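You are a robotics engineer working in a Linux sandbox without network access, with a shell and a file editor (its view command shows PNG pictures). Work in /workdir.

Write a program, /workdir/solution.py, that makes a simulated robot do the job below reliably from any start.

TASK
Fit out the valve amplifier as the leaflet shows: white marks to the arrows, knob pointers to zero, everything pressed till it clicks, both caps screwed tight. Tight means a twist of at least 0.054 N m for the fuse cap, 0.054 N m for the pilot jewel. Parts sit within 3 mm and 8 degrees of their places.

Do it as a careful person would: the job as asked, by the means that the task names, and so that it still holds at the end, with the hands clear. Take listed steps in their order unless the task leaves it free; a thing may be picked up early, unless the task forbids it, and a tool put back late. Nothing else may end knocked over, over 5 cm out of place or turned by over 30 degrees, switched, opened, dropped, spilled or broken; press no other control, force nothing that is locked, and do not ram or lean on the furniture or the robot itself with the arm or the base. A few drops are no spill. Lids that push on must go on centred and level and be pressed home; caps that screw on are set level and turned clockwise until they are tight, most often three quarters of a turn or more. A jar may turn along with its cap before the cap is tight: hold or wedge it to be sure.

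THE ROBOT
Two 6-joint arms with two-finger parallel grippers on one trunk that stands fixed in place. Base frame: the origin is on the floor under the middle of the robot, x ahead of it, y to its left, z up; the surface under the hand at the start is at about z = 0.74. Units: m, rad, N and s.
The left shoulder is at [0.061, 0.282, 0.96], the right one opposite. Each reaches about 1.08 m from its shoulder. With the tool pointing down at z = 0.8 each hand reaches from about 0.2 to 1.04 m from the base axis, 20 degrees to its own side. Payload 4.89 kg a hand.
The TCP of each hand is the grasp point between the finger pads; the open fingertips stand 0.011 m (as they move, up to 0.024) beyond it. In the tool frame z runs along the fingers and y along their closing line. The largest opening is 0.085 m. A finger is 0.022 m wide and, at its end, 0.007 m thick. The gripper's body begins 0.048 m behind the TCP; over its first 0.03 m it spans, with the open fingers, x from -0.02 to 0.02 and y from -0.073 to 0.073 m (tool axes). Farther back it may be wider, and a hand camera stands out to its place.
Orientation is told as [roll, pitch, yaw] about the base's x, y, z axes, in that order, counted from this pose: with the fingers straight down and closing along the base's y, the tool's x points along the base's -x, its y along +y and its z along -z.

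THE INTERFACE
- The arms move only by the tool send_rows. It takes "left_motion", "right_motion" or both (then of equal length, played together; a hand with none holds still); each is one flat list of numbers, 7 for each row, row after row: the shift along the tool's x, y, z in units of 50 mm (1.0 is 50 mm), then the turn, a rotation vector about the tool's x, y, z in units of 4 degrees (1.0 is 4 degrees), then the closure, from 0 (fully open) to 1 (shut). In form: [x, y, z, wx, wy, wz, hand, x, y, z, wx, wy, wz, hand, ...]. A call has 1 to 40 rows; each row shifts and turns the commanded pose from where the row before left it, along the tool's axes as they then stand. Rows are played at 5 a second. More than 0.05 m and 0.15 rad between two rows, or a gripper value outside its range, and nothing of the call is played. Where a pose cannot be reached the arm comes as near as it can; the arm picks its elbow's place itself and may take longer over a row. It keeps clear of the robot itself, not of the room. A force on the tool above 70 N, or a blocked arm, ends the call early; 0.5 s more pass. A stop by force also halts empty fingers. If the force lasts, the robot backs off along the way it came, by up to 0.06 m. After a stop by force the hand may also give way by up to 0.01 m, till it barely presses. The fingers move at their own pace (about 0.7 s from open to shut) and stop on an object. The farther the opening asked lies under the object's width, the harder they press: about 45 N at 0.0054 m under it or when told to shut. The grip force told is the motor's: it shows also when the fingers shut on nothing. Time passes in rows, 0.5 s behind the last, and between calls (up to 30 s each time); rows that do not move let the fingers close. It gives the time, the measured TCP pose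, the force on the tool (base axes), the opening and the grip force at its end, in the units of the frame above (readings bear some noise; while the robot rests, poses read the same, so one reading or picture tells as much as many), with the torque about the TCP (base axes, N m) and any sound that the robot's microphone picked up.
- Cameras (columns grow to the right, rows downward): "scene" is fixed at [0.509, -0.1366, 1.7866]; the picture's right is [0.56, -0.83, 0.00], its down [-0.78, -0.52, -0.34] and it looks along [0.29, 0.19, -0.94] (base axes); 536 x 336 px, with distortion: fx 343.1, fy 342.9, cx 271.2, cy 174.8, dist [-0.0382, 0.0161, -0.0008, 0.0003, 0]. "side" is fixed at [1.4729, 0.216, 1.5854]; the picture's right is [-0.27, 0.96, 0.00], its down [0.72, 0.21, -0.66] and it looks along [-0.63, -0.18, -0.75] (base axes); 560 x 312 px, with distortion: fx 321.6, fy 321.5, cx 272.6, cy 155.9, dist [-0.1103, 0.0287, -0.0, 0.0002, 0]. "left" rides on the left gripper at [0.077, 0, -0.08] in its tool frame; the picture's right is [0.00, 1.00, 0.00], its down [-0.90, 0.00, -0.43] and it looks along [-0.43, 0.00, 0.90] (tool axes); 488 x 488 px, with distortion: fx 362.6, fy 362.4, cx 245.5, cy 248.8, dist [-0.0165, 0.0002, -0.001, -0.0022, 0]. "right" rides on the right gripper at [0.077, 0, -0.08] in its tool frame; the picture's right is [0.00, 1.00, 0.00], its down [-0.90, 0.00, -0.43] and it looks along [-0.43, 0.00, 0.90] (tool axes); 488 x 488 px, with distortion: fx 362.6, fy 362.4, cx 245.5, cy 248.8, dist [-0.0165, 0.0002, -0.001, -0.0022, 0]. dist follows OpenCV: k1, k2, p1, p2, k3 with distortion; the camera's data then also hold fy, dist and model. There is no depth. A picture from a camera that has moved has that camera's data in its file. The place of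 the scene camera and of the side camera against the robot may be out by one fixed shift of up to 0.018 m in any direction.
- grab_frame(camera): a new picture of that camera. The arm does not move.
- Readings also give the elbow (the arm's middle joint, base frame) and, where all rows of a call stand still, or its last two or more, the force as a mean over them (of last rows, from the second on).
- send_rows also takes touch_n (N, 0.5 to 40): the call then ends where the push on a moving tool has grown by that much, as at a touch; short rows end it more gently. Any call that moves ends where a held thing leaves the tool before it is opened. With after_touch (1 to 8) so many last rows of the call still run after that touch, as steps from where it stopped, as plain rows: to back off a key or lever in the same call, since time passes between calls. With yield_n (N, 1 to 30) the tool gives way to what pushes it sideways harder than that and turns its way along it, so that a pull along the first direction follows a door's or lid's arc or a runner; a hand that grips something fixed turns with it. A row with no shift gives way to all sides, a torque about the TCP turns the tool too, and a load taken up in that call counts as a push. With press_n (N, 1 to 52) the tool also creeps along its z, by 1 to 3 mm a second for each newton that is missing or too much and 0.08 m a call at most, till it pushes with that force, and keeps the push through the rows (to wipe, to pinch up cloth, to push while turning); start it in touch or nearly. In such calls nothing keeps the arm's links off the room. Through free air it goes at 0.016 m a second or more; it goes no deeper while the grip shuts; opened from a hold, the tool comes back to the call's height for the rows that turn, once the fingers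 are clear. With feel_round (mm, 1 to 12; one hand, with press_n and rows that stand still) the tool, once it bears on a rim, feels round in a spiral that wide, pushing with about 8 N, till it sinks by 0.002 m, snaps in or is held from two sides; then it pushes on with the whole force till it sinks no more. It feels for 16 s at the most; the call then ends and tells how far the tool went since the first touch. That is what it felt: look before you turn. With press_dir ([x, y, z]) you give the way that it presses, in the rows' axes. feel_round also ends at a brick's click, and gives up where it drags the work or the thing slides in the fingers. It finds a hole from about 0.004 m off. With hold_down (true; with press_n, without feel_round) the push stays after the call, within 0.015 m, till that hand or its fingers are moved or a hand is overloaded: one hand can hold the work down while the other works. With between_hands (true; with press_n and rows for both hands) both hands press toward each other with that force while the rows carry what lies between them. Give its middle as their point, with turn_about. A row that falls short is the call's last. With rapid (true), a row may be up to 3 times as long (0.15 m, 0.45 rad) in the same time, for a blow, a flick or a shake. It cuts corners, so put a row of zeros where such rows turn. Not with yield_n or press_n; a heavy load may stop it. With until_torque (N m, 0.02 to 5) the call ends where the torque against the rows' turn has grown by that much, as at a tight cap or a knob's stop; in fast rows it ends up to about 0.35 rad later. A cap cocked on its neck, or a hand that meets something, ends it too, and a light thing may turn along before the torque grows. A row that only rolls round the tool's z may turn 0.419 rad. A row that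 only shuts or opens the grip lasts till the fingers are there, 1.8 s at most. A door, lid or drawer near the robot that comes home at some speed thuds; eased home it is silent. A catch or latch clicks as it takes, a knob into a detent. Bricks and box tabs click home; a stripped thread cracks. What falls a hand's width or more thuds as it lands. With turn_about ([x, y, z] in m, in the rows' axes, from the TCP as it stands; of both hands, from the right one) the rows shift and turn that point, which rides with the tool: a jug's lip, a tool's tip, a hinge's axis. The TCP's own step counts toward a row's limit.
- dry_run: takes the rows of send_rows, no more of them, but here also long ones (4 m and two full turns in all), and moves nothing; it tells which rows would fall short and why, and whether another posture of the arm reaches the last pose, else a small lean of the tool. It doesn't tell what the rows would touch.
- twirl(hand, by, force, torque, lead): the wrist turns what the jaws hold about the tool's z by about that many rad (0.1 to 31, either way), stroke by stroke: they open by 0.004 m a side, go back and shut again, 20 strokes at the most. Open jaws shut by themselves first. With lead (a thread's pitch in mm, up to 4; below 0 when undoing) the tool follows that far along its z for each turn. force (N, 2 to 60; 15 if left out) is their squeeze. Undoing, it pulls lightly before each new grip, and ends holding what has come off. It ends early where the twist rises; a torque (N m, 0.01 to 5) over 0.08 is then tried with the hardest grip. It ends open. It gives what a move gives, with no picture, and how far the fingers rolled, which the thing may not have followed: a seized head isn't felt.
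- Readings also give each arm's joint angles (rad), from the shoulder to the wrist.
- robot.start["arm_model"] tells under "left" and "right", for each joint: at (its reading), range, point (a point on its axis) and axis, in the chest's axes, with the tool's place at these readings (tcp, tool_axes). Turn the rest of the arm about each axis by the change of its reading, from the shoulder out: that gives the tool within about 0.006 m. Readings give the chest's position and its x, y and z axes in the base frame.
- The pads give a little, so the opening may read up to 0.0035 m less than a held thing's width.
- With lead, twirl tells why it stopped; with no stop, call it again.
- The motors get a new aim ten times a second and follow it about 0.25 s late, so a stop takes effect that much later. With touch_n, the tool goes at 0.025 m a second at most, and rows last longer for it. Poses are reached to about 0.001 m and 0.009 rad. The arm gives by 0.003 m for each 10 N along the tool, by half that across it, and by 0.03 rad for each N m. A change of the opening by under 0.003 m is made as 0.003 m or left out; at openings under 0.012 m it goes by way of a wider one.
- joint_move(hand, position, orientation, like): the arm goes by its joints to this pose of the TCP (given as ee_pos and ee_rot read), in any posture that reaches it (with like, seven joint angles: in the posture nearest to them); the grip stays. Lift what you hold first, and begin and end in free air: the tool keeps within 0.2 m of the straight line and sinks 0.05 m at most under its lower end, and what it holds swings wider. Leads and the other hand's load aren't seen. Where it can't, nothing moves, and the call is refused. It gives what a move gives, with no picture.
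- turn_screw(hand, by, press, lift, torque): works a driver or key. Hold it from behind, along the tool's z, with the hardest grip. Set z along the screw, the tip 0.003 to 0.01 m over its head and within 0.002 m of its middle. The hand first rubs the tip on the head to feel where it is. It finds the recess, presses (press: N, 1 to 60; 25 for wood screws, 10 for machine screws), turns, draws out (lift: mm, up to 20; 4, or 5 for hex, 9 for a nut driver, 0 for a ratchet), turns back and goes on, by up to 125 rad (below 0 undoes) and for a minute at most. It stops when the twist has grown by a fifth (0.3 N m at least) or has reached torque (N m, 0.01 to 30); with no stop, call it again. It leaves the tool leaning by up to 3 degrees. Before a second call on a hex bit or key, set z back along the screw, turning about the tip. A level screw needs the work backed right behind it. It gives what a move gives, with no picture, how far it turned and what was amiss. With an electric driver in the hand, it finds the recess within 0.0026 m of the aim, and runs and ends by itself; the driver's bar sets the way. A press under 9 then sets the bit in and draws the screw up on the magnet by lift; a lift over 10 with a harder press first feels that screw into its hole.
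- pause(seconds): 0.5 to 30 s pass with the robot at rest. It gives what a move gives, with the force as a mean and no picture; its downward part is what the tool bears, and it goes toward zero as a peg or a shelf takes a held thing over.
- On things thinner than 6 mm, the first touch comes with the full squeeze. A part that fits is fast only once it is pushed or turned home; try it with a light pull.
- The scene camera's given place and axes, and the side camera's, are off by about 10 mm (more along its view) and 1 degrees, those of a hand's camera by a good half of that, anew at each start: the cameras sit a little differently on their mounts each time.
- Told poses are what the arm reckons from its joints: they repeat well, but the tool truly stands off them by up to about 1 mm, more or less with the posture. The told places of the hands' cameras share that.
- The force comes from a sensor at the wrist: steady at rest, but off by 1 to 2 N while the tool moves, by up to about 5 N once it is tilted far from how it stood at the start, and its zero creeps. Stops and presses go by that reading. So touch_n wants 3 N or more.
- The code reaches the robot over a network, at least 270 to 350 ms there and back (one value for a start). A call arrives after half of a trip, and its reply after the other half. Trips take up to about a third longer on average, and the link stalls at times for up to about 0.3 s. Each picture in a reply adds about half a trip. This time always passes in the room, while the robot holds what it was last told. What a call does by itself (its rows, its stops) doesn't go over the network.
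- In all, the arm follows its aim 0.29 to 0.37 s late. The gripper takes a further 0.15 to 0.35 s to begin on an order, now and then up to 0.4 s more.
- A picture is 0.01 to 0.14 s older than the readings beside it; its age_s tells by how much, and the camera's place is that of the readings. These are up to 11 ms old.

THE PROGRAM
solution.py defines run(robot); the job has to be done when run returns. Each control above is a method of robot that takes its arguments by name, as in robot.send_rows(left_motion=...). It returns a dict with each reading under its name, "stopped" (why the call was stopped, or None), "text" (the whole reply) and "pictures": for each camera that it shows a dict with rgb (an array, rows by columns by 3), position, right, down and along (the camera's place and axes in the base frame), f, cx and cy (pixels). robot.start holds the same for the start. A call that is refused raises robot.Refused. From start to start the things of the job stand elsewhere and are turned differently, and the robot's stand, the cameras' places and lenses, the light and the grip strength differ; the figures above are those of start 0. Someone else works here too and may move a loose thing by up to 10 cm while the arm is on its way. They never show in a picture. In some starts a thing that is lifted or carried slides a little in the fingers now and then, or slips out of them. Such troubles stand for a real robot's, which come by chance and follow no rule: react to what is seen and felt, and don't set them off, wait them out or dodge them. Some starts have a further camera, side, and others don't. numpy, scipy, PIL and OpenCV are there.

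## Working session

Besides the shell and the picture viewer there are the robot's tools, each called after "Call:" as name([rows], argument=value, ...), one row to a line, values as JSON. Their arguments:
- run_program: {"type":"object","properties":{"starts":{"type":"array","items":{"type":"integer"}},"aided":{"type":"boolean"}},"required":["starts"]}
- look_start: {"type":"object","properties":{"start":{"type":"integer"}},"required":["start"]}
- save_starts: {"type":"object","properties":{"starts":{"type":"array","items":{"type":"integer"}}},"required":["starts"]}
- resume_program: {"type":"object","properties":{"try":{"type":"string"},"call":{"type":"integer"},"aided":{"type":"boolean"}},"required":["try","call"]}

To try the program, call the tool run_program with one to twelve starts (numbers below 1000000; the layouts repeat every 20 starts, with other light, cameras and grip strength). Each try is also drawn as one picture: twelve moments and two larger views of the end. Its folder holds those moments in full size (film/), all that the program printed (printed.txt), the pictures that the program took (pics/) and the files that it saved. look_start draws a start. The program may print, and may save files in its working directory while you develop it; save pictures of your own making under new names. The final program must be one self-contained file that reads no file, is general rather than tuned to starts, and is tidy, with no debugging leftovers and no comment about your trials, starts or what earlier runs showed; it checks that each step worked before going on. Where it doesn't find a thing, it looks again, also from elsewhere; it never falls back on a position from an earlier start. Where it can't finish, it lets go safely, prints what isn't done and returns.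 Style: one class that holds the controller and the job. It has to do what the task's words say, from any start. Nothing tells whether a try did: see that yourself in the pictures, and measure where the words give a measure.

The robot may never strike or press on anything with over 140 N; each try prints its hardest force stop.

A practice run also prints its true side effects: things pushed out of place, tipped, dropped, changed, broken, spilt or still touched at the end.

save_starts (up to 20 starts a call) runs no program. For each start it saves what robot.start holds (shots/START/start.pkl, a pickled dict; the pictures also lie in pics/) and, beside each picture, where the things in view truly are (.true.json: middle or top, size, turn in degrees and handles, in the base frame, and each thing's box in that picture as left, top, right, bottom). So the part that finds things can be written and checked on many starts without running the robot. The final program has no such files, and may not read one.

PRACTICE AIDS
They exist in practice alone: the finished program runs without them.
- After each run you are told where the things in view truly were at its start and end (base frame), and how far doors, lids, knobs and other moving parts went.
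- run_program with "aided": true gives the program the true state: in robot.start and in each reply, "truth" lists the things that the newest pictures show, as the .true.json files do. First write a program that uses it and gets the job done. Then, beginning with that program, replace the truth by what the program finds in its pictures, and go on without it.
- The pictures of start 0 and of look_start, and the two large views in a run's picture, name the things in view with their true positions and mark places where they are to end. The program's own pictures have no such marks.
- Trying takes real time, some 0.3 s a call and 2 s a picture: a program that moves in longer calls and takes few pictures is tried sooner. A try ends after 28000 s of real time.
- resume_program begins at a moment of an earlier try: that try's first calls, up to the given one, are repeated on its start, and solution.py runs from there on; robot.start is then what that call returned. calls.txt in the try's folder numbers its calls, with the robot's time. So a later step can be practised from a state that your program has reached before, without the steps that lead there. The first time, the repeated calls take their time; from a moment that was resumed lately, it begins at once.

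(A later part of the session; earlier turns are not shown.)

```bash
cd /workdir; ls; wc -l src/*; cat build.sh; cat src/a_head.py src/b_geom.py
```

```text
ba.pkl
ba0.py
ba1.py
base.py
big.py
build.sh
cal0.py
devtail.py
dv.py
e1.py
e2.py
ed.py
ev.sh
ex.py
fake.py
fake2.py
fall
ff.py
ft.py
geo.py
held.pkl
inhand_knob.pkl
inject.py
kin.py
lg.py
lg.sh
mm.py
mont.py
mounts.pkl
mv.py
normal.py
o1.txt
o2.txt
pics
prof.pkl
rel.py
runs
rv.py
shots
sl.sh
sol.py
solution.py
src
src_old1
start0
starts_key.py
sv.py
t0.py
t1.py
t10.py
t11.py
t12.py
t13.py
t14.py
t15.py
t16.py
t17.py
t18.py
t19.py
t2.py
t20.py
t21.py
t22.py
t23.py
t24.py
t25.py
t26.py
t27.py
t28.py
t29.py
t3.py
t4.py
t5.py
t6.py
t7.py
t8.py
t9.py
v
x1.py
x2.py
x3.py
x3_old.py
x4.py
x5.py
x6.py
x7.py
x8.py
  115 src/a_head.py
  178 src/b_geom.py
  292 src/c_parts.py
  108 src/d_arm.py
  715 src/e_main.py
 1408 total
#!/bin/bash
cd /workdir; cat src/[a-z]_*.py > sol.py
case "$1" in
 dev) cat sol.py devtail.py $2 > solution.py;;
 final) cp sol.py solution.py;;
esac
"""Fit out the valve amplifier as its leaflet shows.

Lengths are in mm and angles in degrees; only the calls to the robot use m and rad.
"""
from collections import Counter
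from types import SimpleNamespace as Record

import cv2
import numpy as np
from scipy import ndimage
from scipy.optimize import least_squares
from scipy.spatial.transform import Rotation

UP = np.array([0.0, 0.0, 1.0])
TABLE = 740.0

# The robot's hand, in its tool frame.
HANDS = {"left": 1, "right": -1}
FINGERS_DOWN = np.diag([-1.0, 1.0, -1.0])
CAMERA_AT = np.array([77.0, 0.0, -80.0])
CAMERA_LOOKS = np.array([-0.43, 0.0, 0.90])
FULL_OPENING = 85.0
FINGERTIP = 24.0
# Balls (x, y, z, radius) that fill the gripper with its camera, and a finger from the middle of its pad's end.
BODY = np.array([(0, y, -72, 20) for y in (-26, 0, 26)] + [(0, y, -73, 12) for y in (-55, 55)]
                + [(0, 0, -115, 42), (0, 0, -165, 45), (0, 0, -215, 55), (50, 0, -100, 20), (81, 0, -88, 22)])
FINGER = np.array([(0, 3.6, -3.6, 3.6), (0, 6.3, -18, 6.3), (0, 9, -31, 9), (0, 16, -50, 14), (0, 33, -68, 11)]
                  + [(side * x, y, z, radius) for side in (1, -1) for x, y, z, radius in (
                      (10, 1, -1, 1), (10, 6, -1, 1), (7.4, 3.6, -8, 3.6), (7.5, 3.5, -25, 3.5), (9, 7.5, -10, 2),
                      (9, 10.5, -20, 2.5), (10, 15, -29, 3), (10, 20.5, -38, 3), (8, 25.5, -51, 6.5), (14, 7.5, -44.5, 6))])

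# The amplifier, in a frame on its panel: x to the rear, y to the left, z up.
PANEL_HEIGHT = 49.0
SOCKET_TOP = 14.0
BOARD, BOARD_THICKNESS = (-197, 142, -430, 430), 8.5
LEAFLET = (225, 400, -350, 350)
CHASSIS = (-103, 117, -185, 185)
FRONT_STRIP = (-103, -41, -185, 185)
TRANSFORMERS = [(50, 115, 105, 180), (55, 115, -180, -115)]
TRANSFORMER_TOP = 68.0
SOCKETS = [(0, y) for y in range(150, -151, -60)] + [(80, 55), (80, -8), (80, -70)]
SHAFTS = [(-68, y) for y in range(40, -141, -60)]
FUSE_HOLDER, PILOT = (-68, 150), (-68, 100)
ARROW, ZERO = 180.0, 150.0
# The middles of the areas that are searched for parts, on the left; those on the right mirror them.
AREAS = [(-10, 100), (-20, 330)]
FURTHER_AREAS = [(-110, 130), (-110, 390), (70, 130), (70, 390), (-20, 600)]

# The leaflet's steps: the part, its place, and the height of its foot when it is home.
STEPS = [
    ("power valve", SOCKETS[8], 13.5), ("power valve", SOCKETS[7], 13.5), ("rectifier", SOCKETS[6], 13.5),
    ("input transformer", SOCKETS[5], 13.5), ("can", SOCKETS[1], 13.5), ("can", SOCKETS[0], 13.5),
    *[("preamp valve", socket, 13.5) for socket in SOCKETS[2:5]],
    *[("shield", socket, 0) for socket in SOCKETS[2:5]],
    ("bulb", PILOT, -0.5), ("fuse", FUSE_HOLDER, -0.5), ("jewel", PILOT, 4.5), ("fuse cap", FUSE_HOLDER, 10),
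    *[(f"{colour} knob", shaft, 2) for colour, shaft in zip(("red", "cream", "cream", "black"), SHAFTS)],
]

# The parts are solids of revolution. Each vertex of a profile is (height over the foot, radius,
# finish of the surface from there up to the next vertex).
SPIGOT = [(-13, 0, "black"), (-13, 3.5, "black"), (0, 3.5, "black")]
PROFILES = {
    "power valve": SPIGOT + [(0, 15, "black"), (18.5, 15, "glass"), (28, 18.4, "glass"), (74.5, 18.4, "chrome"),
                             (84.5, 15, "chrome"), (88, 7, "chrome"), (88.5, 0, None)],
    "rectifier": SPIGOT + [(0, 15.5, "red"), (18, 15.5, "glass"), (26.5, 15.8, "glass"), (48.5, 21, "glass"),
                           (61.5, 19.5, "glass"), (79.5, 15, "chrome"), (86, 11.7, "chrome"),
                           (88.5, 5, "chrome"), (88.5, 0, None)],
    "input transformer": SPIGOT + [(0, 15.3, "black"), (8, 15.3, "gold"), (8, 17, "gold"), (43.5, 17, "gold"),
                                   (45, 14, "gold"), (45, 0, None)],
    "can": SPIGOT + [(0, 15.3, "black"), (8, 15.3, "blue"), (8, 17, "blue"), (57.5, 17, "blue"),
                     (58.5, 14, "blue"), (58.5, 0, None)],
    "preamp valve": SPIGOT + [(0, 15.5, "brown"), (19, 15.5, "glass"), (19, 14.2, "glass"), (55, 14.2, "chrome"),
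                              (60.5, 13, "chrome"), (64, 8, "chrome"), (65.5, 0, None)],
    "shield": [(0, 0, "black"), (0, 17, "mirror"), (0, 18.2, "mirror"), (84, 18.2, "steel"), (86, 16.5, "steel"),
               (86.2, 9, "black"), (86.2, 0, None)],
    "bulb": [(0, 0, "gold"), (0, 4.3, "gold"), (14, 4.3, "white"), (17.5, 5.3, "white"), (25.5, 5.3, "white"),
             (30, 2.8, "white"), (30, 0, None)],
    "fuse": [(0, 0, "mirror"), (0, 3, "mirror"), (6, 3, "white"), (26.5, 3, "mirror"), (31.5, 3, "chrome"),
             (31.5, 0, None)],
    "jewel": [(0, 0, "black"), (0, 8, "mirror"), (0, 11.4, "mirror"), (12, 11.4, "orange"), (12, 10.2, "orange"),
              (23.5, 10.2, "orange"), (30, 6.1, "orange"), (30.5, 0, None)],
    "fuse cap": [(0, 0, "black"), (0, 9.3, "black"), (25, 9.3, "black"), (27, 8, "black"), (27, 0, None)],
    **{f"{colour} knob": [(0, 0, "black"), (0, 3.2, colour), (0, 13.6, colour), (3.5, 13.6, colour),
                          (5, 11.3, colour), (19, 10, colour), (21, 9, colour), (21, 0, None)]
       for colour in ("red", "cream", "black")},
}
# A finish's log brightness, red over green and green over blue; then the play in brightness and in hue.
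FINISHES = {
    "black": (4.1, 0.07, 0.10, 0.45, 0.13), "blue": (4.5, -0.32, -0.43, 0.45, 0.22),
    "brown": (4.4, 0.35, 0.37, 0.50, 0.15), "chrome": (4.6, 0.05, 0.08, 0.90, 0.15),
    "cream": (5.25, 0.05, 0.12, 0.40, 0.08), "glass": (4.6, 0.10, 0.15, 0.55, 0.18),
    "gold": (4.65, 0.23, 0.68, 0.50, 0.19), "mirror": (4.9, 0.10, 0.18, 0.80, 0.22),
    "orange": (4.75, 0.55, 0.70, 0.45, 0.22), "red": (4.35, 0.78, 0.20, 0.45, 0.24),
    "steel": (5.0, 0.03, 0.05, 0.60, 0.11), "white": (5.25, 0.03, 0.07, 0.45, 0.09),
}
# Points along a part's mark: (height, radius, half the mark's width, the surface's rise towards the top).
STRIPE = [(height, 15.3, 1.8, 0) for height in (3, 6, 9, 12, 15)]
POINTER = [(21, radius, 0.9, 90) for radius in (2, 3.4, 4.8, 6.2, 7.6, 9)]
MARKS = {
    "power valve": STRIPE, "rectifier": STRIPE, "preamp valve": STRIPE,
    "can": [(2, 15.3, 1.8, 0), (58.7, 10.3, 3, 90)], "input transformer": [(2, 15.3, 1.8, 0), (45, 10.3, 3, 90)],
    "red knob": POINTER, "cream knob": POINTER, "black knob": POINTER,
}
# How a part is taken: the TCP's height over its foot, its width there, the hand's least lean,
# the height over the board at which it waits, how deep it stands in a rack, and the push that takes it home.
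HANDLING = {kind: Record(**dict(zip(("grip", "width", "lean", "level", "sunk", "push"), row))) for kind, row in {
    "power valve": (76.5, 36.9, 28, 16, 0, 22), "rectifier": (65.5, 41.5, 28, 16, 0, 22),
    "input transformer": (43.5, 34.3, 20, 16, 0, 22), "can": (55.5, 34.3, 15, 16, 0, 22),
    "preamp valve": (59.5, 28.3, 12, 16, 0, 22), "shield": (81.5, 36.4, 15, 0, 0, 22),
    "bulb": (41.5, 10.4, 0, 0, 11, 14), "fuse": (46.5, 6.4, 0, 0, 11, 10),
    "jewel": (28.5, 21.6, 0, 0, 0, 6), "fuse cap": (31.5, 18.5, 0, 0, 0, 6),
    **{f"{colour} knob": (30.5, 21.6, 0, 0, 0, 22) for colour in ("red", "cream", "black")},
}.items()}
CAPS = ("jewel", "fuse cap")
TIGHT = 0.054


# ---------------------------------------------------------------- geometry

def unit(vectors):
    return vectors / np.maximum(np.linalg.norm(vectors, axis=-1, keepdims=True), 1e-9)


def turn(axis, degrees):
    return Rotation.from_rotvec(np.radians(degrees) * np.asarray(axis, float)).as_matrix()


def wrap(degrees):
    return (degrees + 180) % 360 - 180


def heading(degrees):
    angle = np.radians(degrees)
    return np.stack([np.cos(angle), np.sin(angle), 0 * angle], -1)


def bearing(vector):
    return np.degrees(np.arctan2(vector[1], vector[0]))


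def crosswise(axis):
    """Two unit vectors at right angles to the axis and to each other."""
    return np.linalg.svd(axis[None])[2][1:]


def swing(start, goal):
    """The least rotation, as a vector in degrees, that takes one direction to another."""
    normal = np.cross(start, goal)
    return unit(normal) * np.degrees(np.arctan2(np.linalg.norm(normal), start @ goal))


def tool_axes(yaw=0.0, lean=0.0):
    """Fingers pointing down, leant forward by `lean`, then turned about the vertical by `yaw`."""
    return Rotation.from_euler("ZY", np.transpose([yaw, -lean]), degrees=True).as_matrix() @ FINGERS_DOWN


def attitude(axes):
    """The tool's axes as a swing away from the vertical (x, y) that follows a yaw."""
    lean = swing(-UP, axes[:, 2])
    return np.r_[lean[:2], bearing(-turn(lean, -1) @ axes[:, 0])]


def turning(start, goal, shares):
    """The tool's axes on the way between two attitudes; the wrist never winds through the back."""
    return [turn((x, y, 0), 1) @ tool_axes(yaw) for x, y, yaw in start + np.outer(shares, goal - start)]


def on_panel(chassis, points):
    """Points of the amplifier's frame in the base frame; `chassis` is (x, y, z, yaw)."""
    return np.asarray(points, float) @ turn(UP, chassis[3]).T + chassis[:3]


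# ---------------------------------------------------------------- pictures

def make_view(picture, gain=1.0):
    """A picture as a pinhole camera would show it, in log colour, with its camera."""
    lens = np.array([[picture["f"], 0, picture["cx"]],
                     [0, picture.get("fy", picture["f"]), picture["cy"]], [0, 0, 1]])
    distortion = np.asarray(picture.get("dist", np.zeros(5)), float)
    rgb = np.float32(picture["rgb"] * gain)
    maps = cv2.initUndistortRectifyMap(lens, distortion, None, lens, rgb.shape[1::-1], cv2.CV_32FC1)
    image = np.log(cv2.remap(rgb, *maps, cv2.INTER_CUBIC, borderMode=cv2.BORDER_REPLICATE).clip(0) + 20)
    free = cv2.remap(np.ones(rgb.shape[:2], np.float32), *maps, cv2.INTER_LINEAR)
    free = cv2.erode(np.floor(free + 0.01), None, iterations=2, borderValue=0)
    axes = Rotation.from_matrix(np.column_stack([picture[k] for k in ("right", "down", "along")]))
    return Record(origin=1000 * np.asarray(picture["position"], float), axes=axes.as_matrix(),
                  focal=np.diag(lens)[:2], centre=lens[:2, 2], image=image, free=free, stale=None, maps={})


def remounted(view, mount):
    """The view with its camera shifted and turned by `mount`, along its own axes."""
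    return Record(**{**vars(view), "origin": view.origin + view.axes @ mount[:3],
                     "axes": view.axes @ turn(mount[3:], 1)})


def project(view, points):
    local = (points - view.origin) @ view.axes
    return local[..., :2] / np.maximum(local[..., 2:], 1.0) * view.focal + view.centre


def sample(image, pixels):
    """The image's values at any array of (column, row) places; zero outside it."""
    flat = np.float32(pixels).reshape(-1, 2)
    padded = np.resize(flat, (len(flat) // 512 + 1, 512, 2))
    values = cv2.remap(image, padded, None, cv2.INTER_LINEAR)
    return values.reshape(-1, *image.shape[2:])[:len(flat)].reshape(*pixels.shape[:-1], *image.shape[2:])


def peak(scores):
    """The index of a map's highest value, to a fraction of a step."""
    best = np.array(np.unravel_index(scores.argmax(), scores.shape))
    place = best.astype(float)
    for axis, step in enumerate(np.eye(scores.ndim, dtype=int)):
        if 0 < best[axis] < scores.shape[axis] - 1:
            before, here, after = (scores[tuple(best + k * step)] for k in (-1, 0, 1))
            place[axis] += (before - after) / (2 * (before - 2 * here + after) - 1e-9)
    return place


# ---------------------------------------------------------------- the amplifier in pictures

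def match_chassis(view, centre, reach, yaws):
    """Match a drawing of the amplifier to the view: its score and its rough (x, y, z, yaw)."""
    cell = 4.0
    x, y = np.meshgrid(np.arange(-124, 140, cell), np.arange(-204, 208, cell), indexing="ij")
    drawing = np.full((*x.shape, 3), (170, 150, 110), np.float32)
    boxes = [(CHASSIS, (45, 80, 70)), (FRONT_STRIP, (215, 205, 175))]
    for (x0, x1, y0, y1), colour in boxes + [(box, (45, 45, 45)) for box in TRANSFORMERS]:
        drawing[(x > x0) & (x < x1) & (y > y0) & (y < y1)] = colour
    for socket_x, socket_y in SOCKETS:
        drawing[np.hypot(x - socket_x, y - socket_y) < 16] = 220
    drawing = cv2.GaussianBlur(np.log(drawing + 20), None, 1)
    steps = np.arange(-reach - 208, reach + 208, cell)
    grid = np.stack(np.broadcast_arrays(steps[:, None], steps, 0.0), -1)
    matches = []
    for yaw in yaws:
        frame = np.r_[centre, yaw]
        pixels = project(view, on_panel(frame, grid))
        plan = np.where(sample(view.free, pixels)[..., None] > 0.5,
                        sample(view.image, pixels), drawing.mean((0, 1)))
        scores = cv2.matchTemplate(plan, drawing, cv2.TM_CCOEFF_NORMED)
        offset = steps[0] + cell * peak(scores) - (x.min(), y.min())
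        matches.append((scores.max(), np.r_[on_panel(frame, [*offset, 0]), yaw]))
    return max(matches, key=lambda match: match[0])


def find_dot_rings(view, chassis, reach):
    """Where the sockets' pin holes and the dials' dots show: (ring middles on the panel, pixels)."""
    grey = view.image.mean(2)
    rr, cc, rc = (ndimage.gaussian_filter(grey, 1.2, order=o) for o in ((2, 0), (0, 2), (1, 1)))
    dots = np.sqrt(((rr + cc) / 2 - np.hypot((rr - cc) / 2, rc)).clip(0)) * view.free
    holes, dial = 8.76 * heading(22.5 + 45 * np.arange(8)), 16.77 * heading(150.0 - 30 * np.arange(11))
    rings = [((*at, SOCKET_TOP), holes) for at in SOCKETS] + [((*at, 0), dial) for at in SHAFTS]
    steps = np.arange(-reach, reach + 0.1, 0.5)
    shifts = np.stack(np.meshgrid(steps, steps, indexing="ij"), -1)
    middles, found = [], []
    for middle, ring in rings:
        pixels = project(view, on_panel(chassis, middle + ring))
        scores = sample(dots, shifts[:, :, None] + pixels).mean(-1)
        shift = 0.5 * peak(scores) - reach
        if abs(shift).max() < reach and np.sort(sample(dots, pixels + shift))[1] > 0.04 \
                and sample(view.free, pixels + shift).min() > 0.9:
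            middles.append(middle)
            found.append(project(view, on_panel(chassis, middle)) + shift)
    return np.reshape(middles, (-1, 3)), np.reshape(found, (-1, 2))


def calibrate(views, chassis):
    """The amplifier's pose and the camera's true seat on the hand, and how many rings agree."""
    guess = np.r_[chassis, np.zeros(6)]
    doubt = np.array([20, 20, 10, 5, 8, 8, 8, 1, 1, 1])
    fit = guess
    for reach in (26, 10, 3):
        seen = [find_dot_rings(remounted(view, fit[4:]), fit[:4], reach) for view in views]

        def misses(values):
            errors = [project(remounted(view, values[4:]), on_panel(values[:4], middles)) - pixels
                      for view, (middles, pixels) in zip(views, seen)]
            return np.r_[np.concatenate(errors).ravel(), 0.1 * (values - guess) / doubt]

        for loss, scale in (("soft_l1", 1.0), ("cauchy", 0.6)):
            fit = least_squares(misses, fit, loss=loss, f_scale=scale, x_scale=doubt).x
    agreeing = np.linalg.norm(misses(fit)[:-len(fit)].reshape(-1, 2), axis=1) < 1.5
    return fit[:4], fit[4:], agreeing.sum()


def white_balance(views, chassis):
    """The gains that give the amplifier's front strip its own colour."""
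    x0, x1, y0, y1 = FRONT_STRIP
    strip = on_panel(chassis, [(x, y, 0) for x in range(x0 + 5, x1, 8) for y in range(y0 + 5, y1, 8)])
    colours = [sample(view.image, pixels)[sample(view.free, pixels) > 0.9]
               for view in views for pixels in [project(view, strip)]]
    return (200, 190, 165) / (np.exp(np.median(np.concatenate(colours), 0)) - 20)
```

```bash
cd /workdir; cat src/c_parts.py
```

```text
# ---------------------------------------------------------------- parts in pictures

def fingertip(width):
    """How far the fingertips stand beyond the TCP at this opening."""
    return FINGERTIP - 57 + np.sqrt(57 ** 2 - (width / 2 - 5) ** 2)


def hide(view, points):
    """Strike the solid that these points span out of the view."""
    hull = cv2.convexHull(np.int32(project(view, points).clip(-999, 1999)))
    cv2.fillConvexPoly(view.free, hull, 0)
    cv2.polylines(view.free, [hull], True, 0, 3)
    view.maps = {}


def hide_fingers(view, tcp, tool, width):
    tip = fingertip(width)
    for side in (1, -1):
        corners = [(x, side * (width / 2 + y), z) for x in (-11.5, 11.5)
                   for y, z in ((-0.5, tip + 1), (8.5, tip + 1), (-0.5, -48), (45, -48))]
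        hide(view, tcp + np.array(corners) @ tool.T)


def hide_part(view, part):
    ring = heading(np.arange(0, 360, 30))[:, :2] @ crosswise(part.axis)
    hide(view, np.vstack([part.foot + max(height, part.sunk) * part.axis + radius * ring
                          for height, radius, _ in PROFILES[part.kind]]))


def edge_field(view, blur):
    """The direction of the edge at each pixel, as a doubled angle; its length nears 1 with the contrast."""
    if blur not in view.maps:
        smooth = cv2.GaussianBlur(view.image, None, 0.8)
        du, dv = cv2.Sobel(smooth, -1, 1, 0, scale=1 / 8), cv2.Sobel(smooth, -1, 0, 1, scale=1 / 8)
        contrast = np.sqrt((du * du + dv * dv).mean(2)) + 1e-4
        field = np.dstack([(dv * dv - du * du).mean(2), -2 * (du * dv).mean(2)])
        field = field / (contrast * (contrast + 0.04))[..., None] - (0 if view.stale is None else view.stale)
        field *= view.free[..., None]
        view.maps[blur] = cv2.GaussianBlur(field, None, blur) if blur else field
    return view.maps[blur]


def discount(view, earlier):
    """If one of the earlier views was taken from the same place, let only the edges count that it didn't show."""
    for old in earlier:
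        if np.linalg.norm(old.origin - view.origin) < 5 and np.allclose(old.axes, view.axes, atol=0.03):
            rows, columns = np.indices(view.free.shape)
            rays = np.dstack([(np.dstack([columns, rows]) - view.centre) / view.focal, np.ones_like(rows)])
            view.stale, view.maps = sample(edge_field(old, 0), project(old, view.origin + 300 * rays @ view.axes.T)), {}
    return view.stale is not None


def line_field(view, spread):
    """The strongest short line within `spread` pixels: a picture for each of 12 directions, one under another."""
    if ("lines", spread) not in view.maps:
        pages, disc = [], cv2.getStructuringElement(cv2.MORPH_ELLIPSE, (2 * spread + 1,) * 2)
        for angle in np.arange(0, 180, 15):
            stroke = np.zeros((9, 9), np.float32)
            columns, rows, _ = np.int32(np.round(4 + np.outer(heading(angle), np.linspace(-4, 4, 17))))
            np.add.at(stroke, (rows, columns), 1 / 17)
            along = edge_field(view, 0) @ np.float32(heading(2 * angle)[:2])
            pages.append(cv2.dilate(cv2.filter2D(along, -1, stroke), disc))
        view.maps["lines", spread] = np.uint8(255 * np.vstack(pages).clip(0, 1))
    return view.maps["lines", spread]


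def finish_field(view, finish):
    """How much each pixel looks like this finish, from 0 to 1."""
    if finish not in view.maps:
        red, green, blue = cv2.split(cv2.GaussianBlur(view.image, None, 0.8))
        bright, warm, yellow, bright_play, hue_play = FINISHES[finish]
        misfit = (((red + green + blue) / 3 - bright) / bright_play) ** 2 \
            + ((red - green - warm) ** 2 + (green - blue - yellow) ** 2) / hue_play ** 2
        view.maps[finish] = np.exp(-misfit / 2) * view.free
    return view.maps[finish]


def appearance(part, view, density):
    """What shows of a part from this view: points of its outline and points on its surface.

    The points are offsets from its foot; `density` of them go round it.
    """
    profile, foot, axis = PROFILES[part.kind], part.foot, part.axis
    heights, radii = np.array([vertex[:2] for vertex in profile], float).T
    finishes = [vertex[2] for vertex in profile]
    spacing = (heights.max() + 2 * radii.max()) * 2 / density
    eye = view.origin - foot
    near = unit(eye - (eye @ axis) * axis)
    frame = np.array([near, np.cross(axis, near), axis])
    eye = frame @ eye
    normals = unit(np.column_stack([np.diff(heights), -np.diff(radii)]))

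    def facing(face, points):
        outward = unit(points * [1, 1, 0]) * normals[face, 0] + UP * normals[face, 1]
        return (outward * unit(eye - points)).sum(-1)

    def ring(height, radius, step):
        angles = np.linspace(-180, 180, 2 * int(np.pi * radius / step) + 4, endpoint=False)
        return radius * heading(angles) + height * UP, heading(angles + 90)

    def shows(points):
        rays = points[:, None] + unit(eye - points)[:, None] * np.geomspace(1, 90, 14)[:, None]
        inside = np.hypot(rays[..., 0], rays[..., 1]) < np.interp(rays[..., 2], heights, radii, 0, 0) - 0.4
        return ~inside.any(1) & (points[:, 2] >= part.sunk)

    edges, tangents, skin, skin_finish = [], [], [], []
    if part.sunk > 0:
        hole, along = ring(part.sunk, np.interp(part.sunk, heights, radii) + 0.5, spacing)
        edges, tangents = [hole], [along]
    for face in range(len(normals)):
        if face:
            points, along = ring(heights[face], radii[face], spacing)
            below, above = facing(face - 1, points) > 0, facing(face, points) > 0
            seen = (below | above) if finishes[face] != finishes[face - 1] else (below != above)
            edges.append(points[seen])
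            tangents.append(along[seen])
        rise, flare = heights[face + 1] - heights[face], radii[face + 1] - radii[face]
        count = int(np.hypot(rise, flare) / spacing + 0.5)
        for k, share in enumerate((np.arange(count) + 0.5) / max(count, 1)):
            height, radius = heights[face] + share * rise, radii[face] + share * flare
            limb = (radius + flare * (eye[2] - height) / rise) / eye[0] if rise > 0 else 9
            if abs(limb) < 1:
                out = heading(np.degrees(np.arccos(limb)) * np.array([1, -1]))
                edges.append(radius * out + height * UP)
                tangents.append(flare * out + rise * UP)
            if k % 2 == count // 2 % 2:
                points = ring(height, radius, 2 * spacing)[0]
                skin.append(points[facing(face, points) > 0.35])
                skin_finish += [finishes[face]] * len(skin[-1])
    edges, tangents, skin = (np.concatenate(v) for v in (edges, tangents, skin))
    edges, tangents = edges[shows(edges)], tangents[shows(edges)]
    flank = np.sign(edges[:, 1]) * (abs(edges[:, 1]) > abs(edges[:, 0]))
    edges, tangents = edges @ frame, tangents @ frame
    du, dv = unit(project(view, foot + edges + 0.1 * unit(tangents)) - project(view, foot + edges)).T
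    return Record(edges=edges, directions=np.column_stack([du * du - dv * dv, 2 * du * dv]),
                  flanks=np.float32(flank[:, None] == (-1, 0, 1)),
                  skin=skin[shows(skin)] @ frame, finishes=np.array(skin_finish)[shows(skin)])


def blend(values, counts):
    """The geometric mean of each row, in which values that rest on few points count less."""
    weights = np.sqrt(counts) + 1e-3
    return np.exp((np.log(values) * weights).sum(1) / weights.sum(1))


def likeness(part, shifts, views, blur=0, density=60):
    """How well the views show this part at each of these shifts: by outline and colour, 0 to 1."""
    edge, edge_weight, colour = 0, 0, {}
    for view in views:
        look = appearance(part, view, density)
        feet = part.foot + shifts[:, None]
        pixels = project(view, feet + look.edges)
        edge = edge + (sample(edge_field(view, blur), pixels) * look.directions).sum(2) @ look.flanks
        edge_weight = edge_weight + sample(view.free, pixels) @ look.flanks
        for finish in set(look.finishes):
            pixels = project(view, feet + look.skin[look.finishes == finish])
            colour[finish] = colour.get(finish, 0) + np.array(
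                [sample(finish_field(view, finish), pixels).sum(1), sample(view.free, pixels).sum(1)])
    alike, seen = np.array(list(colour.values())).transpose(1, 2, 0)
    return blend((edge / (edge_weight + 0.03 * density)).clip(0.02), edge_weight) \
        * blend(alike / (seen + 1e-3) + 0.08, seen)


def moved(part, **changes):
    return Record(**{**vars(part), **changes})


def fit_part(part, views, shifts, tilts=np.zeros((0, 3))):
    """Draw the part onto its edges in the views; the vectors `shifts` and `tilts` tell how far it may be off."""
    freedom = np.vstack([np.pad(shifts, ((0, 0), (0, 3))), np.pad(np.radians(tilts), ((0, 0), (3, 0)))])
    half = PROFILES[part.kind][-1][0] / 2
    random = np.random.default_rng(0)
    best, fit = np.zeros(len(freedom)), moved(part)
    for blur, size in ((1.5, 0.8), (1.5, 0.4), (0, 0.25), (0, 0.12), (0, 0.06), (0, 0.03)):
        steps = size * random.normal(size=(250, len(freedom)))
        steps[0] = 0
        shift, spin = np.hsplit(steps @ freedom, 2)
        scores = -0.004 * ((best + steps) ** 2).sum(1)
        for view in views:
            look = appearance(fit, view, 90)
            points = fit.foot + look.edges + shift[:, None] + np.cross(spin[:, None], look.edges - half * fit.axis)
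            edges = sample(edge_field(view, blur), project(view, points)) * look.directions
            scores += edges.sum((1, 2)) / max(len(look.edges), 1) / len(views)
        best = best + steps[scores.argmax()]
        shift, spin = np.split(best @ freedom, 2)
        fit.axis = unit(part.axis + np.cross(spin, part.axis))
        fit.foot = part.foot + shift + half * (part.axis - fit.axis)
    fit.score = likeness(fit, np.zeros((1, 3)), views)[0]
    return fit


def fit_freely(part, views, slack=1.5):
    sides = crosswise(part.axis)
    return fit_part(part, views, slack * np.vstack([sides, 2 * part.axis]), 100 * slack / extent(part.kind)[1] * sides)


def search_part(guesses, views, reach, count):
    """The `count` likeliest poses within `reach` (x, y) of any of the guesses, the best first."""
    cell, cells = 2.5, 28
    steps = cell * (np.arange(cells) - (cells - 1) / 2)
    shifts = np.stack(np.broadcast_arrays(steps[:, None], steps, 0.0), -1).reshape(-1, 3)
    tiles = [cell * cells * (np.arange(n) - (n - 1) / 2) for n in np.ceil(2 * np.array(reach) / cell / cells)]
    hits = []
    for guess in guesses:
        for tile in (moved(guess, foot=guess.foot + (x, y, 0)) for x in tiles[0] for y in tiles[1]):
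            scores = likeness(tile, shifts, views, 1.5, 30)
            for _ in range(2):
                best = scores.argmax()
                hits.append(moved(tile, foot=tile.foot + shifts[best], score=scores[best]))
                scores[np.linalg.norm(shifts - shifts[best], axis=1) < 15] = -1
    chosen = []
    for hit in sorted(hits, key=lambda hit: -hit.score):
        if len(chosen) < count and all(np.linalg.norm(hit.foot - other.foot) > 12 for other in chosen):
            chosen.append(hit)
    return sorted((fit_part(hit, views, np.diag([2.5, 2.5, 1.5])) for hit in chosen), key=lambda fit: -fit.score)


def rough_likeness(kind, poses, views, spread):
    """A quick log score of many poses (middle and axis, a row each), by the part's flanks, ends and colours."""
    levels, widths, finishes = zip(*PROFILES[kind])
    heights = levels[-1] * (np.arange(5) + 0.5) / 5
    radii = np.interp(heights, levels, widths)
    finishes = [finishes[k - 1] for k in np.searchsorted(levels, heights)]
    middle, axis = np.hsplit(poses, 2)
    edge, colour, seen = 0, 0, 0.7
    for view in views:
        sight, centre, page = unit(middle - view.origin), project(view, middle), len(view.free)
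        along = project(view, middle + axis) - centre
        across = project(view, middle + unit(np.cross(axis, sight))) - centre
        slant = (axis * sight).sum(1, keepdims=True)
        bulge = unit(along) * np.linalg.norm(across, axis=1, keepdims=True) * slant
        spine, flanks = centre + np.multiply.outer(heights - levels[-1] / 2, along), np.multiply.outer(radii, across)
        foot, top = (along * levels[-1] / 2 + bulge * np.sign(slant) * r for r in (radii[0], 0.8 * radii[-1]))
        direction, shown = np.round(bearing(across.T) / 15), sample(view.free, spine).mean(0)
        lines = [(spine + flanks, 6), (spine - flanks, 6), ((centre - foot)[None], 0), ((centre + top)[None], 0)]
        edge = edge + shown * np.array([
            sample(line_field(view, spread), pixels.clip(0, page - 1) + np.outer((direction + k) % 12, (0, page))).mean(0)
            for pixels, k in lines])
        colour = colour + np.array([sample(finish_field(view, finish), pixels + radius * bulge)
                                    for finish, pixels, radius in zip(finishes, spine, radii)])
        seen = seen + shown
    return (0.35, 0.35, 0.15, 0.15) @ np.log(edge / seen / 255 + 0.05) + 0.6 * np.log(colour / seen + 0.08).mean(0)


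def search_fallen(kind, poses, views, possible):
    """Sift and refine these guesses at a part that may lie any way; gives the likeliest poses, the best first."""
    random = np.random.default_rng(0)
    high = extent(kind)[1]
    scores = np.concatenate([rough_likeness(kind, batch, views, 3) for batch in np.array_split(poses, 40)])
    poses = poses[np.argsort(-scores)[:len(poses) // 50]]
    poses = poses[possible(poses)][:len(poses) // 6]
    for spread, size in ((3, 4), (3, 3), (1, 2), (1, 1.5), (1, 1), (1, 0.6)):
        tries = poses + size * random.normal(size=(30, *poses.shape)) * np.repeat((1, 2 / high), 3)
        tries[0], tries[1:, :, 3:] = poses, unit(tries[1:, :, 3:])
        scores = rough_likeness(kind, tries.reshape(-1, 6), views, spread).reshape(30, -1)
        poses = tries[scores.argmax(0), np.arange(len(poses))][np.argsort(-scores.max(0))]
        poses = poses[possible(poses)]
    fits = []
    while len(poses) and len(fits) < 20:
        middle, axis = np.split(poses[0], 2)
        poses = poses[(np.linalg.norm(poses[:, :3] - middle, axis=1) > 10) | (abs(poses[:, 3:] @ axis) < 0.9)]
        fits += [fit_freely(Record(kind=kind, foot=middle - high / 2 * way, axis=way, sunk=0, mark=None), views)
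                 for way in (axis, -axis)]
    return sorted(fits, key=lambda fit: -fit.score)


def read_mark(part, views):
    """The way that the part's mark points, or None if it doesn't show.

    A pointer is read by the run of its line, which may lie a little to either side.
    """
    height, radius, half, rise = np.array(MARKS[part.kind], float).T[..., None]
    angles, plane = np.arange(0.0, 360.0), crosswise(part.axis)
    out = (heading(angles)[:, :2] @ plane)[:, None]
    beside = np.cross(part.axis, out)
    play = np.linspace(-1.8, 1.8, 13) if MARKS[part.kind] is POINTER else [0]
    points = part.foot + height * part.axis + radius * out + np.multiply.outer(play, beside)
    normals = np.cos(np.radians(rise)) * out + np.sin(np.radians(rise)) * part.axis
    total, weight = 0, 0.5
    for view in views:
        light = view.image.min(2) * (-1 if part.kind == "cream knob" else 1)
        pixels = project(view, points + np.multiply.outer((-2.2, -1.4, -0.6, 0, 0.6, 1.4, 2.2), half * beside[None]))
        across = sample(light, pixels)
        contrast = across[2:5].mean(0) - np.maximum(across[:2].mean(0), across[5:].mean(0))
        seen = ((normals * unit(view.origin - points)).sum(-1) > 0.2) * sample(view.free, pixels).min(0)
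        total, weight = total + (contrast.clip(0) * seen).sum(2).max(0), weight + seen.sum(2).max(0)
    strength = total / weight
    near = wrap(angles - strength.argmax())
    crest = (strength - 0.6 * strength.max()).clip(0) * (abs(near) < 25)
    return heading(strength.argmax() + crest @ near / crest.sum())[:2] @ plane if strength.max() > 0.2 else None
```

```bash
cd /workdir; cat src/d_arm.py
```

```text
# ---------------------------------------------------------------- the arm and its room

def wrist_places(arm, position, axes):
    """Where the wrist's joints are with the tool at this pose (in the chest's frame); None if it is out of reach."""
    angles, limits = np.array(arm["at"]), np.array(arm["range"]).T
    angles[6] += np.radians(attitude(axes)[2]) * arm["axis"][6][2]
    for _ in range(25):
        rotation, shift, joints = np.eye(3), np.zeros(3), []
        for axis, point, change in zip(np.array(arm["axis"]), 1000 * np.array(arm["point"]), angles - arm["at"]):
            joints.append((rotation @ axis, rotation @ point + shift))
            step = cv2.Rodrigues(axis * change)[0]
            rotation, shift = rotation @ step, shift + rotation @ (point - step @ point)
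        tcp = rotation @ (1000 * np.array(arm["tcp"])) + shift
        twist = Rotation.from_matrix(axes @ arm["tool_axes"] @ rotation.T).as_rotvec()
        miss = np.r_[position - tcp, 300 * twist]
        spins, points = np.array(joints).transpose(1, 0, 2)
        if np.linalg.norm(miss) < 1:
            return points[4:6] if angles[3] > 0.3 and np.cos(angles[5]) ** 2 < 0.85 else None
        step = np.linalg.lstsq(np.hstack([np.cross(spins, tcp - points), 300 * spins]).T, miss, rcond=1e-3)[0]
        angles = np.clip(angles + step / max(1, abs(step).max() / 0.5), limits[0] * 0.97, limits[1] * 0.97)
    return None


def hand_balls(width):
    """Balls in the tool frame that fill the hand, at one opening or at many."""
    finger = FINGER + np.stack(np.broadcast_arrays(0, width / 2, fingertip(width), 0), -1)[..., None, :]
    return np.concatenate([np.broadcast_to(BODY, np.shape(width) + BODY.shape), finger, finger * (1, -1, 1, 1)], -2)


def extent(kind):
    """The lowest and highest point of a part, from its foot, and its greatest radius."""
    heights, radii, _ = zip(*PROFILES[kind])
    return heights[0], heights[-1], max(radii)


def part_balls(part):
    """Balls (x, y, z, radius) that fill a part."""
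    low, high, radius = extent(part.kind)
    heights = np.linspace(radius / 2, high - radius / 2, int(high / radius) + 1)
    return np.array([(*(part.foot + height * part.axis), radius) for height in heights]
                    + [(*(part.foot + (low + 3) * part.axis), 3)])


def outside(first, second):
    """The signed distance to a solid, from the signed distances to it in two directions at right angles."""
    return np.hypot(first.clip(0), second.clip(0)) + np.maximum(first, second).clip(None, 0)


def carried(part, rotation, shift):
    """The part after a rigid move."""
    return moved(part, foot=rotation @ part.foot + shift, axis=rotation @ part.axis,
                 mark=None if part.mark is None else rotation @ part.mark)


def middle_of(part):
    return part.foot + extent(part.kind)[1] / 2 * part.axis


def random_grips(part, count, random):
    """Ways to close the fingers across a part, however it lies, each with a cost for how poorly it holds."""
    levels, widths, _ = zip(*PROFILES[part.kind])
    heights = np.arange(levels[0] + 0.5, levels[-1])
    radii = np.interp(heights, levels, widths)
    lean = random.uniform(0, 62, (count, 1))
    z = np.sin(np.radians(lean)) * heading(random.uniform(0, 360, count)) - np.cos(np.radians(lean)) * UP
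    y = unit(np.cross(part.axis, z)) * random.choice((1, -1), (count, 1))
    x = np.cross(y, z)
    low, high = (levels[0], -10, 0.5, 4), (levels[-1], 10, 14, 12)
    height, aside, depth, slack = random.uniform(low, high, (count, 4)).T[..., None]
    beside = abs(aside + (heights - height) * (x @ part.axis)[:, None])
    within = depth - (heights - height) * (z @ part.axis)[:, None]
    between = (beside < 11) & (within > 0)
    radius = (radii * between).max(1)
    touching = between & (radii > radius[:, None] - 0.6)
    hold = (within * touching).max(1)
    cost = lean[:, 0] ** 2 / 80 - 2 * touching.sum(1).clip(0, 15) - 3 * hold.clip(0, 6) - 20 * hold.clip(0, 2.5) \
        - 3 * slack[:, 0].clip(0, 9) + 90 * (radius < 0.7 * radii.max()) + 0.1 * abs(bearing(-x.T))
    positions = part.foot + height * part.axis - aside * x - (fingertip(2 * radius)[:, None] - depth) * z
    grips = Record(position=positions, axes=np.stack([x, y, z], -1), width=2 * radius, opening=2 * radius + slack[:, 0], cost=cost)
    return pick(grips, (touching.sum(1) >= 3) & (abs(bearing(-x.T)) < 155))


def way_out(axes):
    """The steepest way that runs along the faces of the fingers."""
    return unit(UP - axes[2, 1] * axes[:, 1])


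def pick(grips, which):
    return Record(**{name: values[which] for name, values in vars(grips).items()})


def placed(balls, positions, axes):
    """Balls of the tool frame at one pose or at many."""
    middles = np.asarray(positions)[..., None, :] + balls[..., :3] @ np.swapaxes(axes, -1, -2)
    return np.concatenate([middles, np.broadcast_to(balls[..., 3:], (*middles.shape[:-1], 1))], -1)


def distance_to(part, points):
    """The signed distance from a part, taken as its spigot and a cylinder with a rounded top."""
    low, high, radius = extent(part.kind)
    dome = radius - max(r for height, r, _ in PROFILES[part.kind] if height >= high - 1)
    along = (points - part.foot) @ part.axis
    across = np.sqrt(abs(((points - part.foot) ** 2).sum(-1) - along ** 2))
    body = outside(across - radius + dome, along - high + dome) - dome
    body = np.where(along < 0, outside(across - radius, -along), body)
    return np.minimum(body, outside(across - 3.5, np.maximum(low - along, along)))
```

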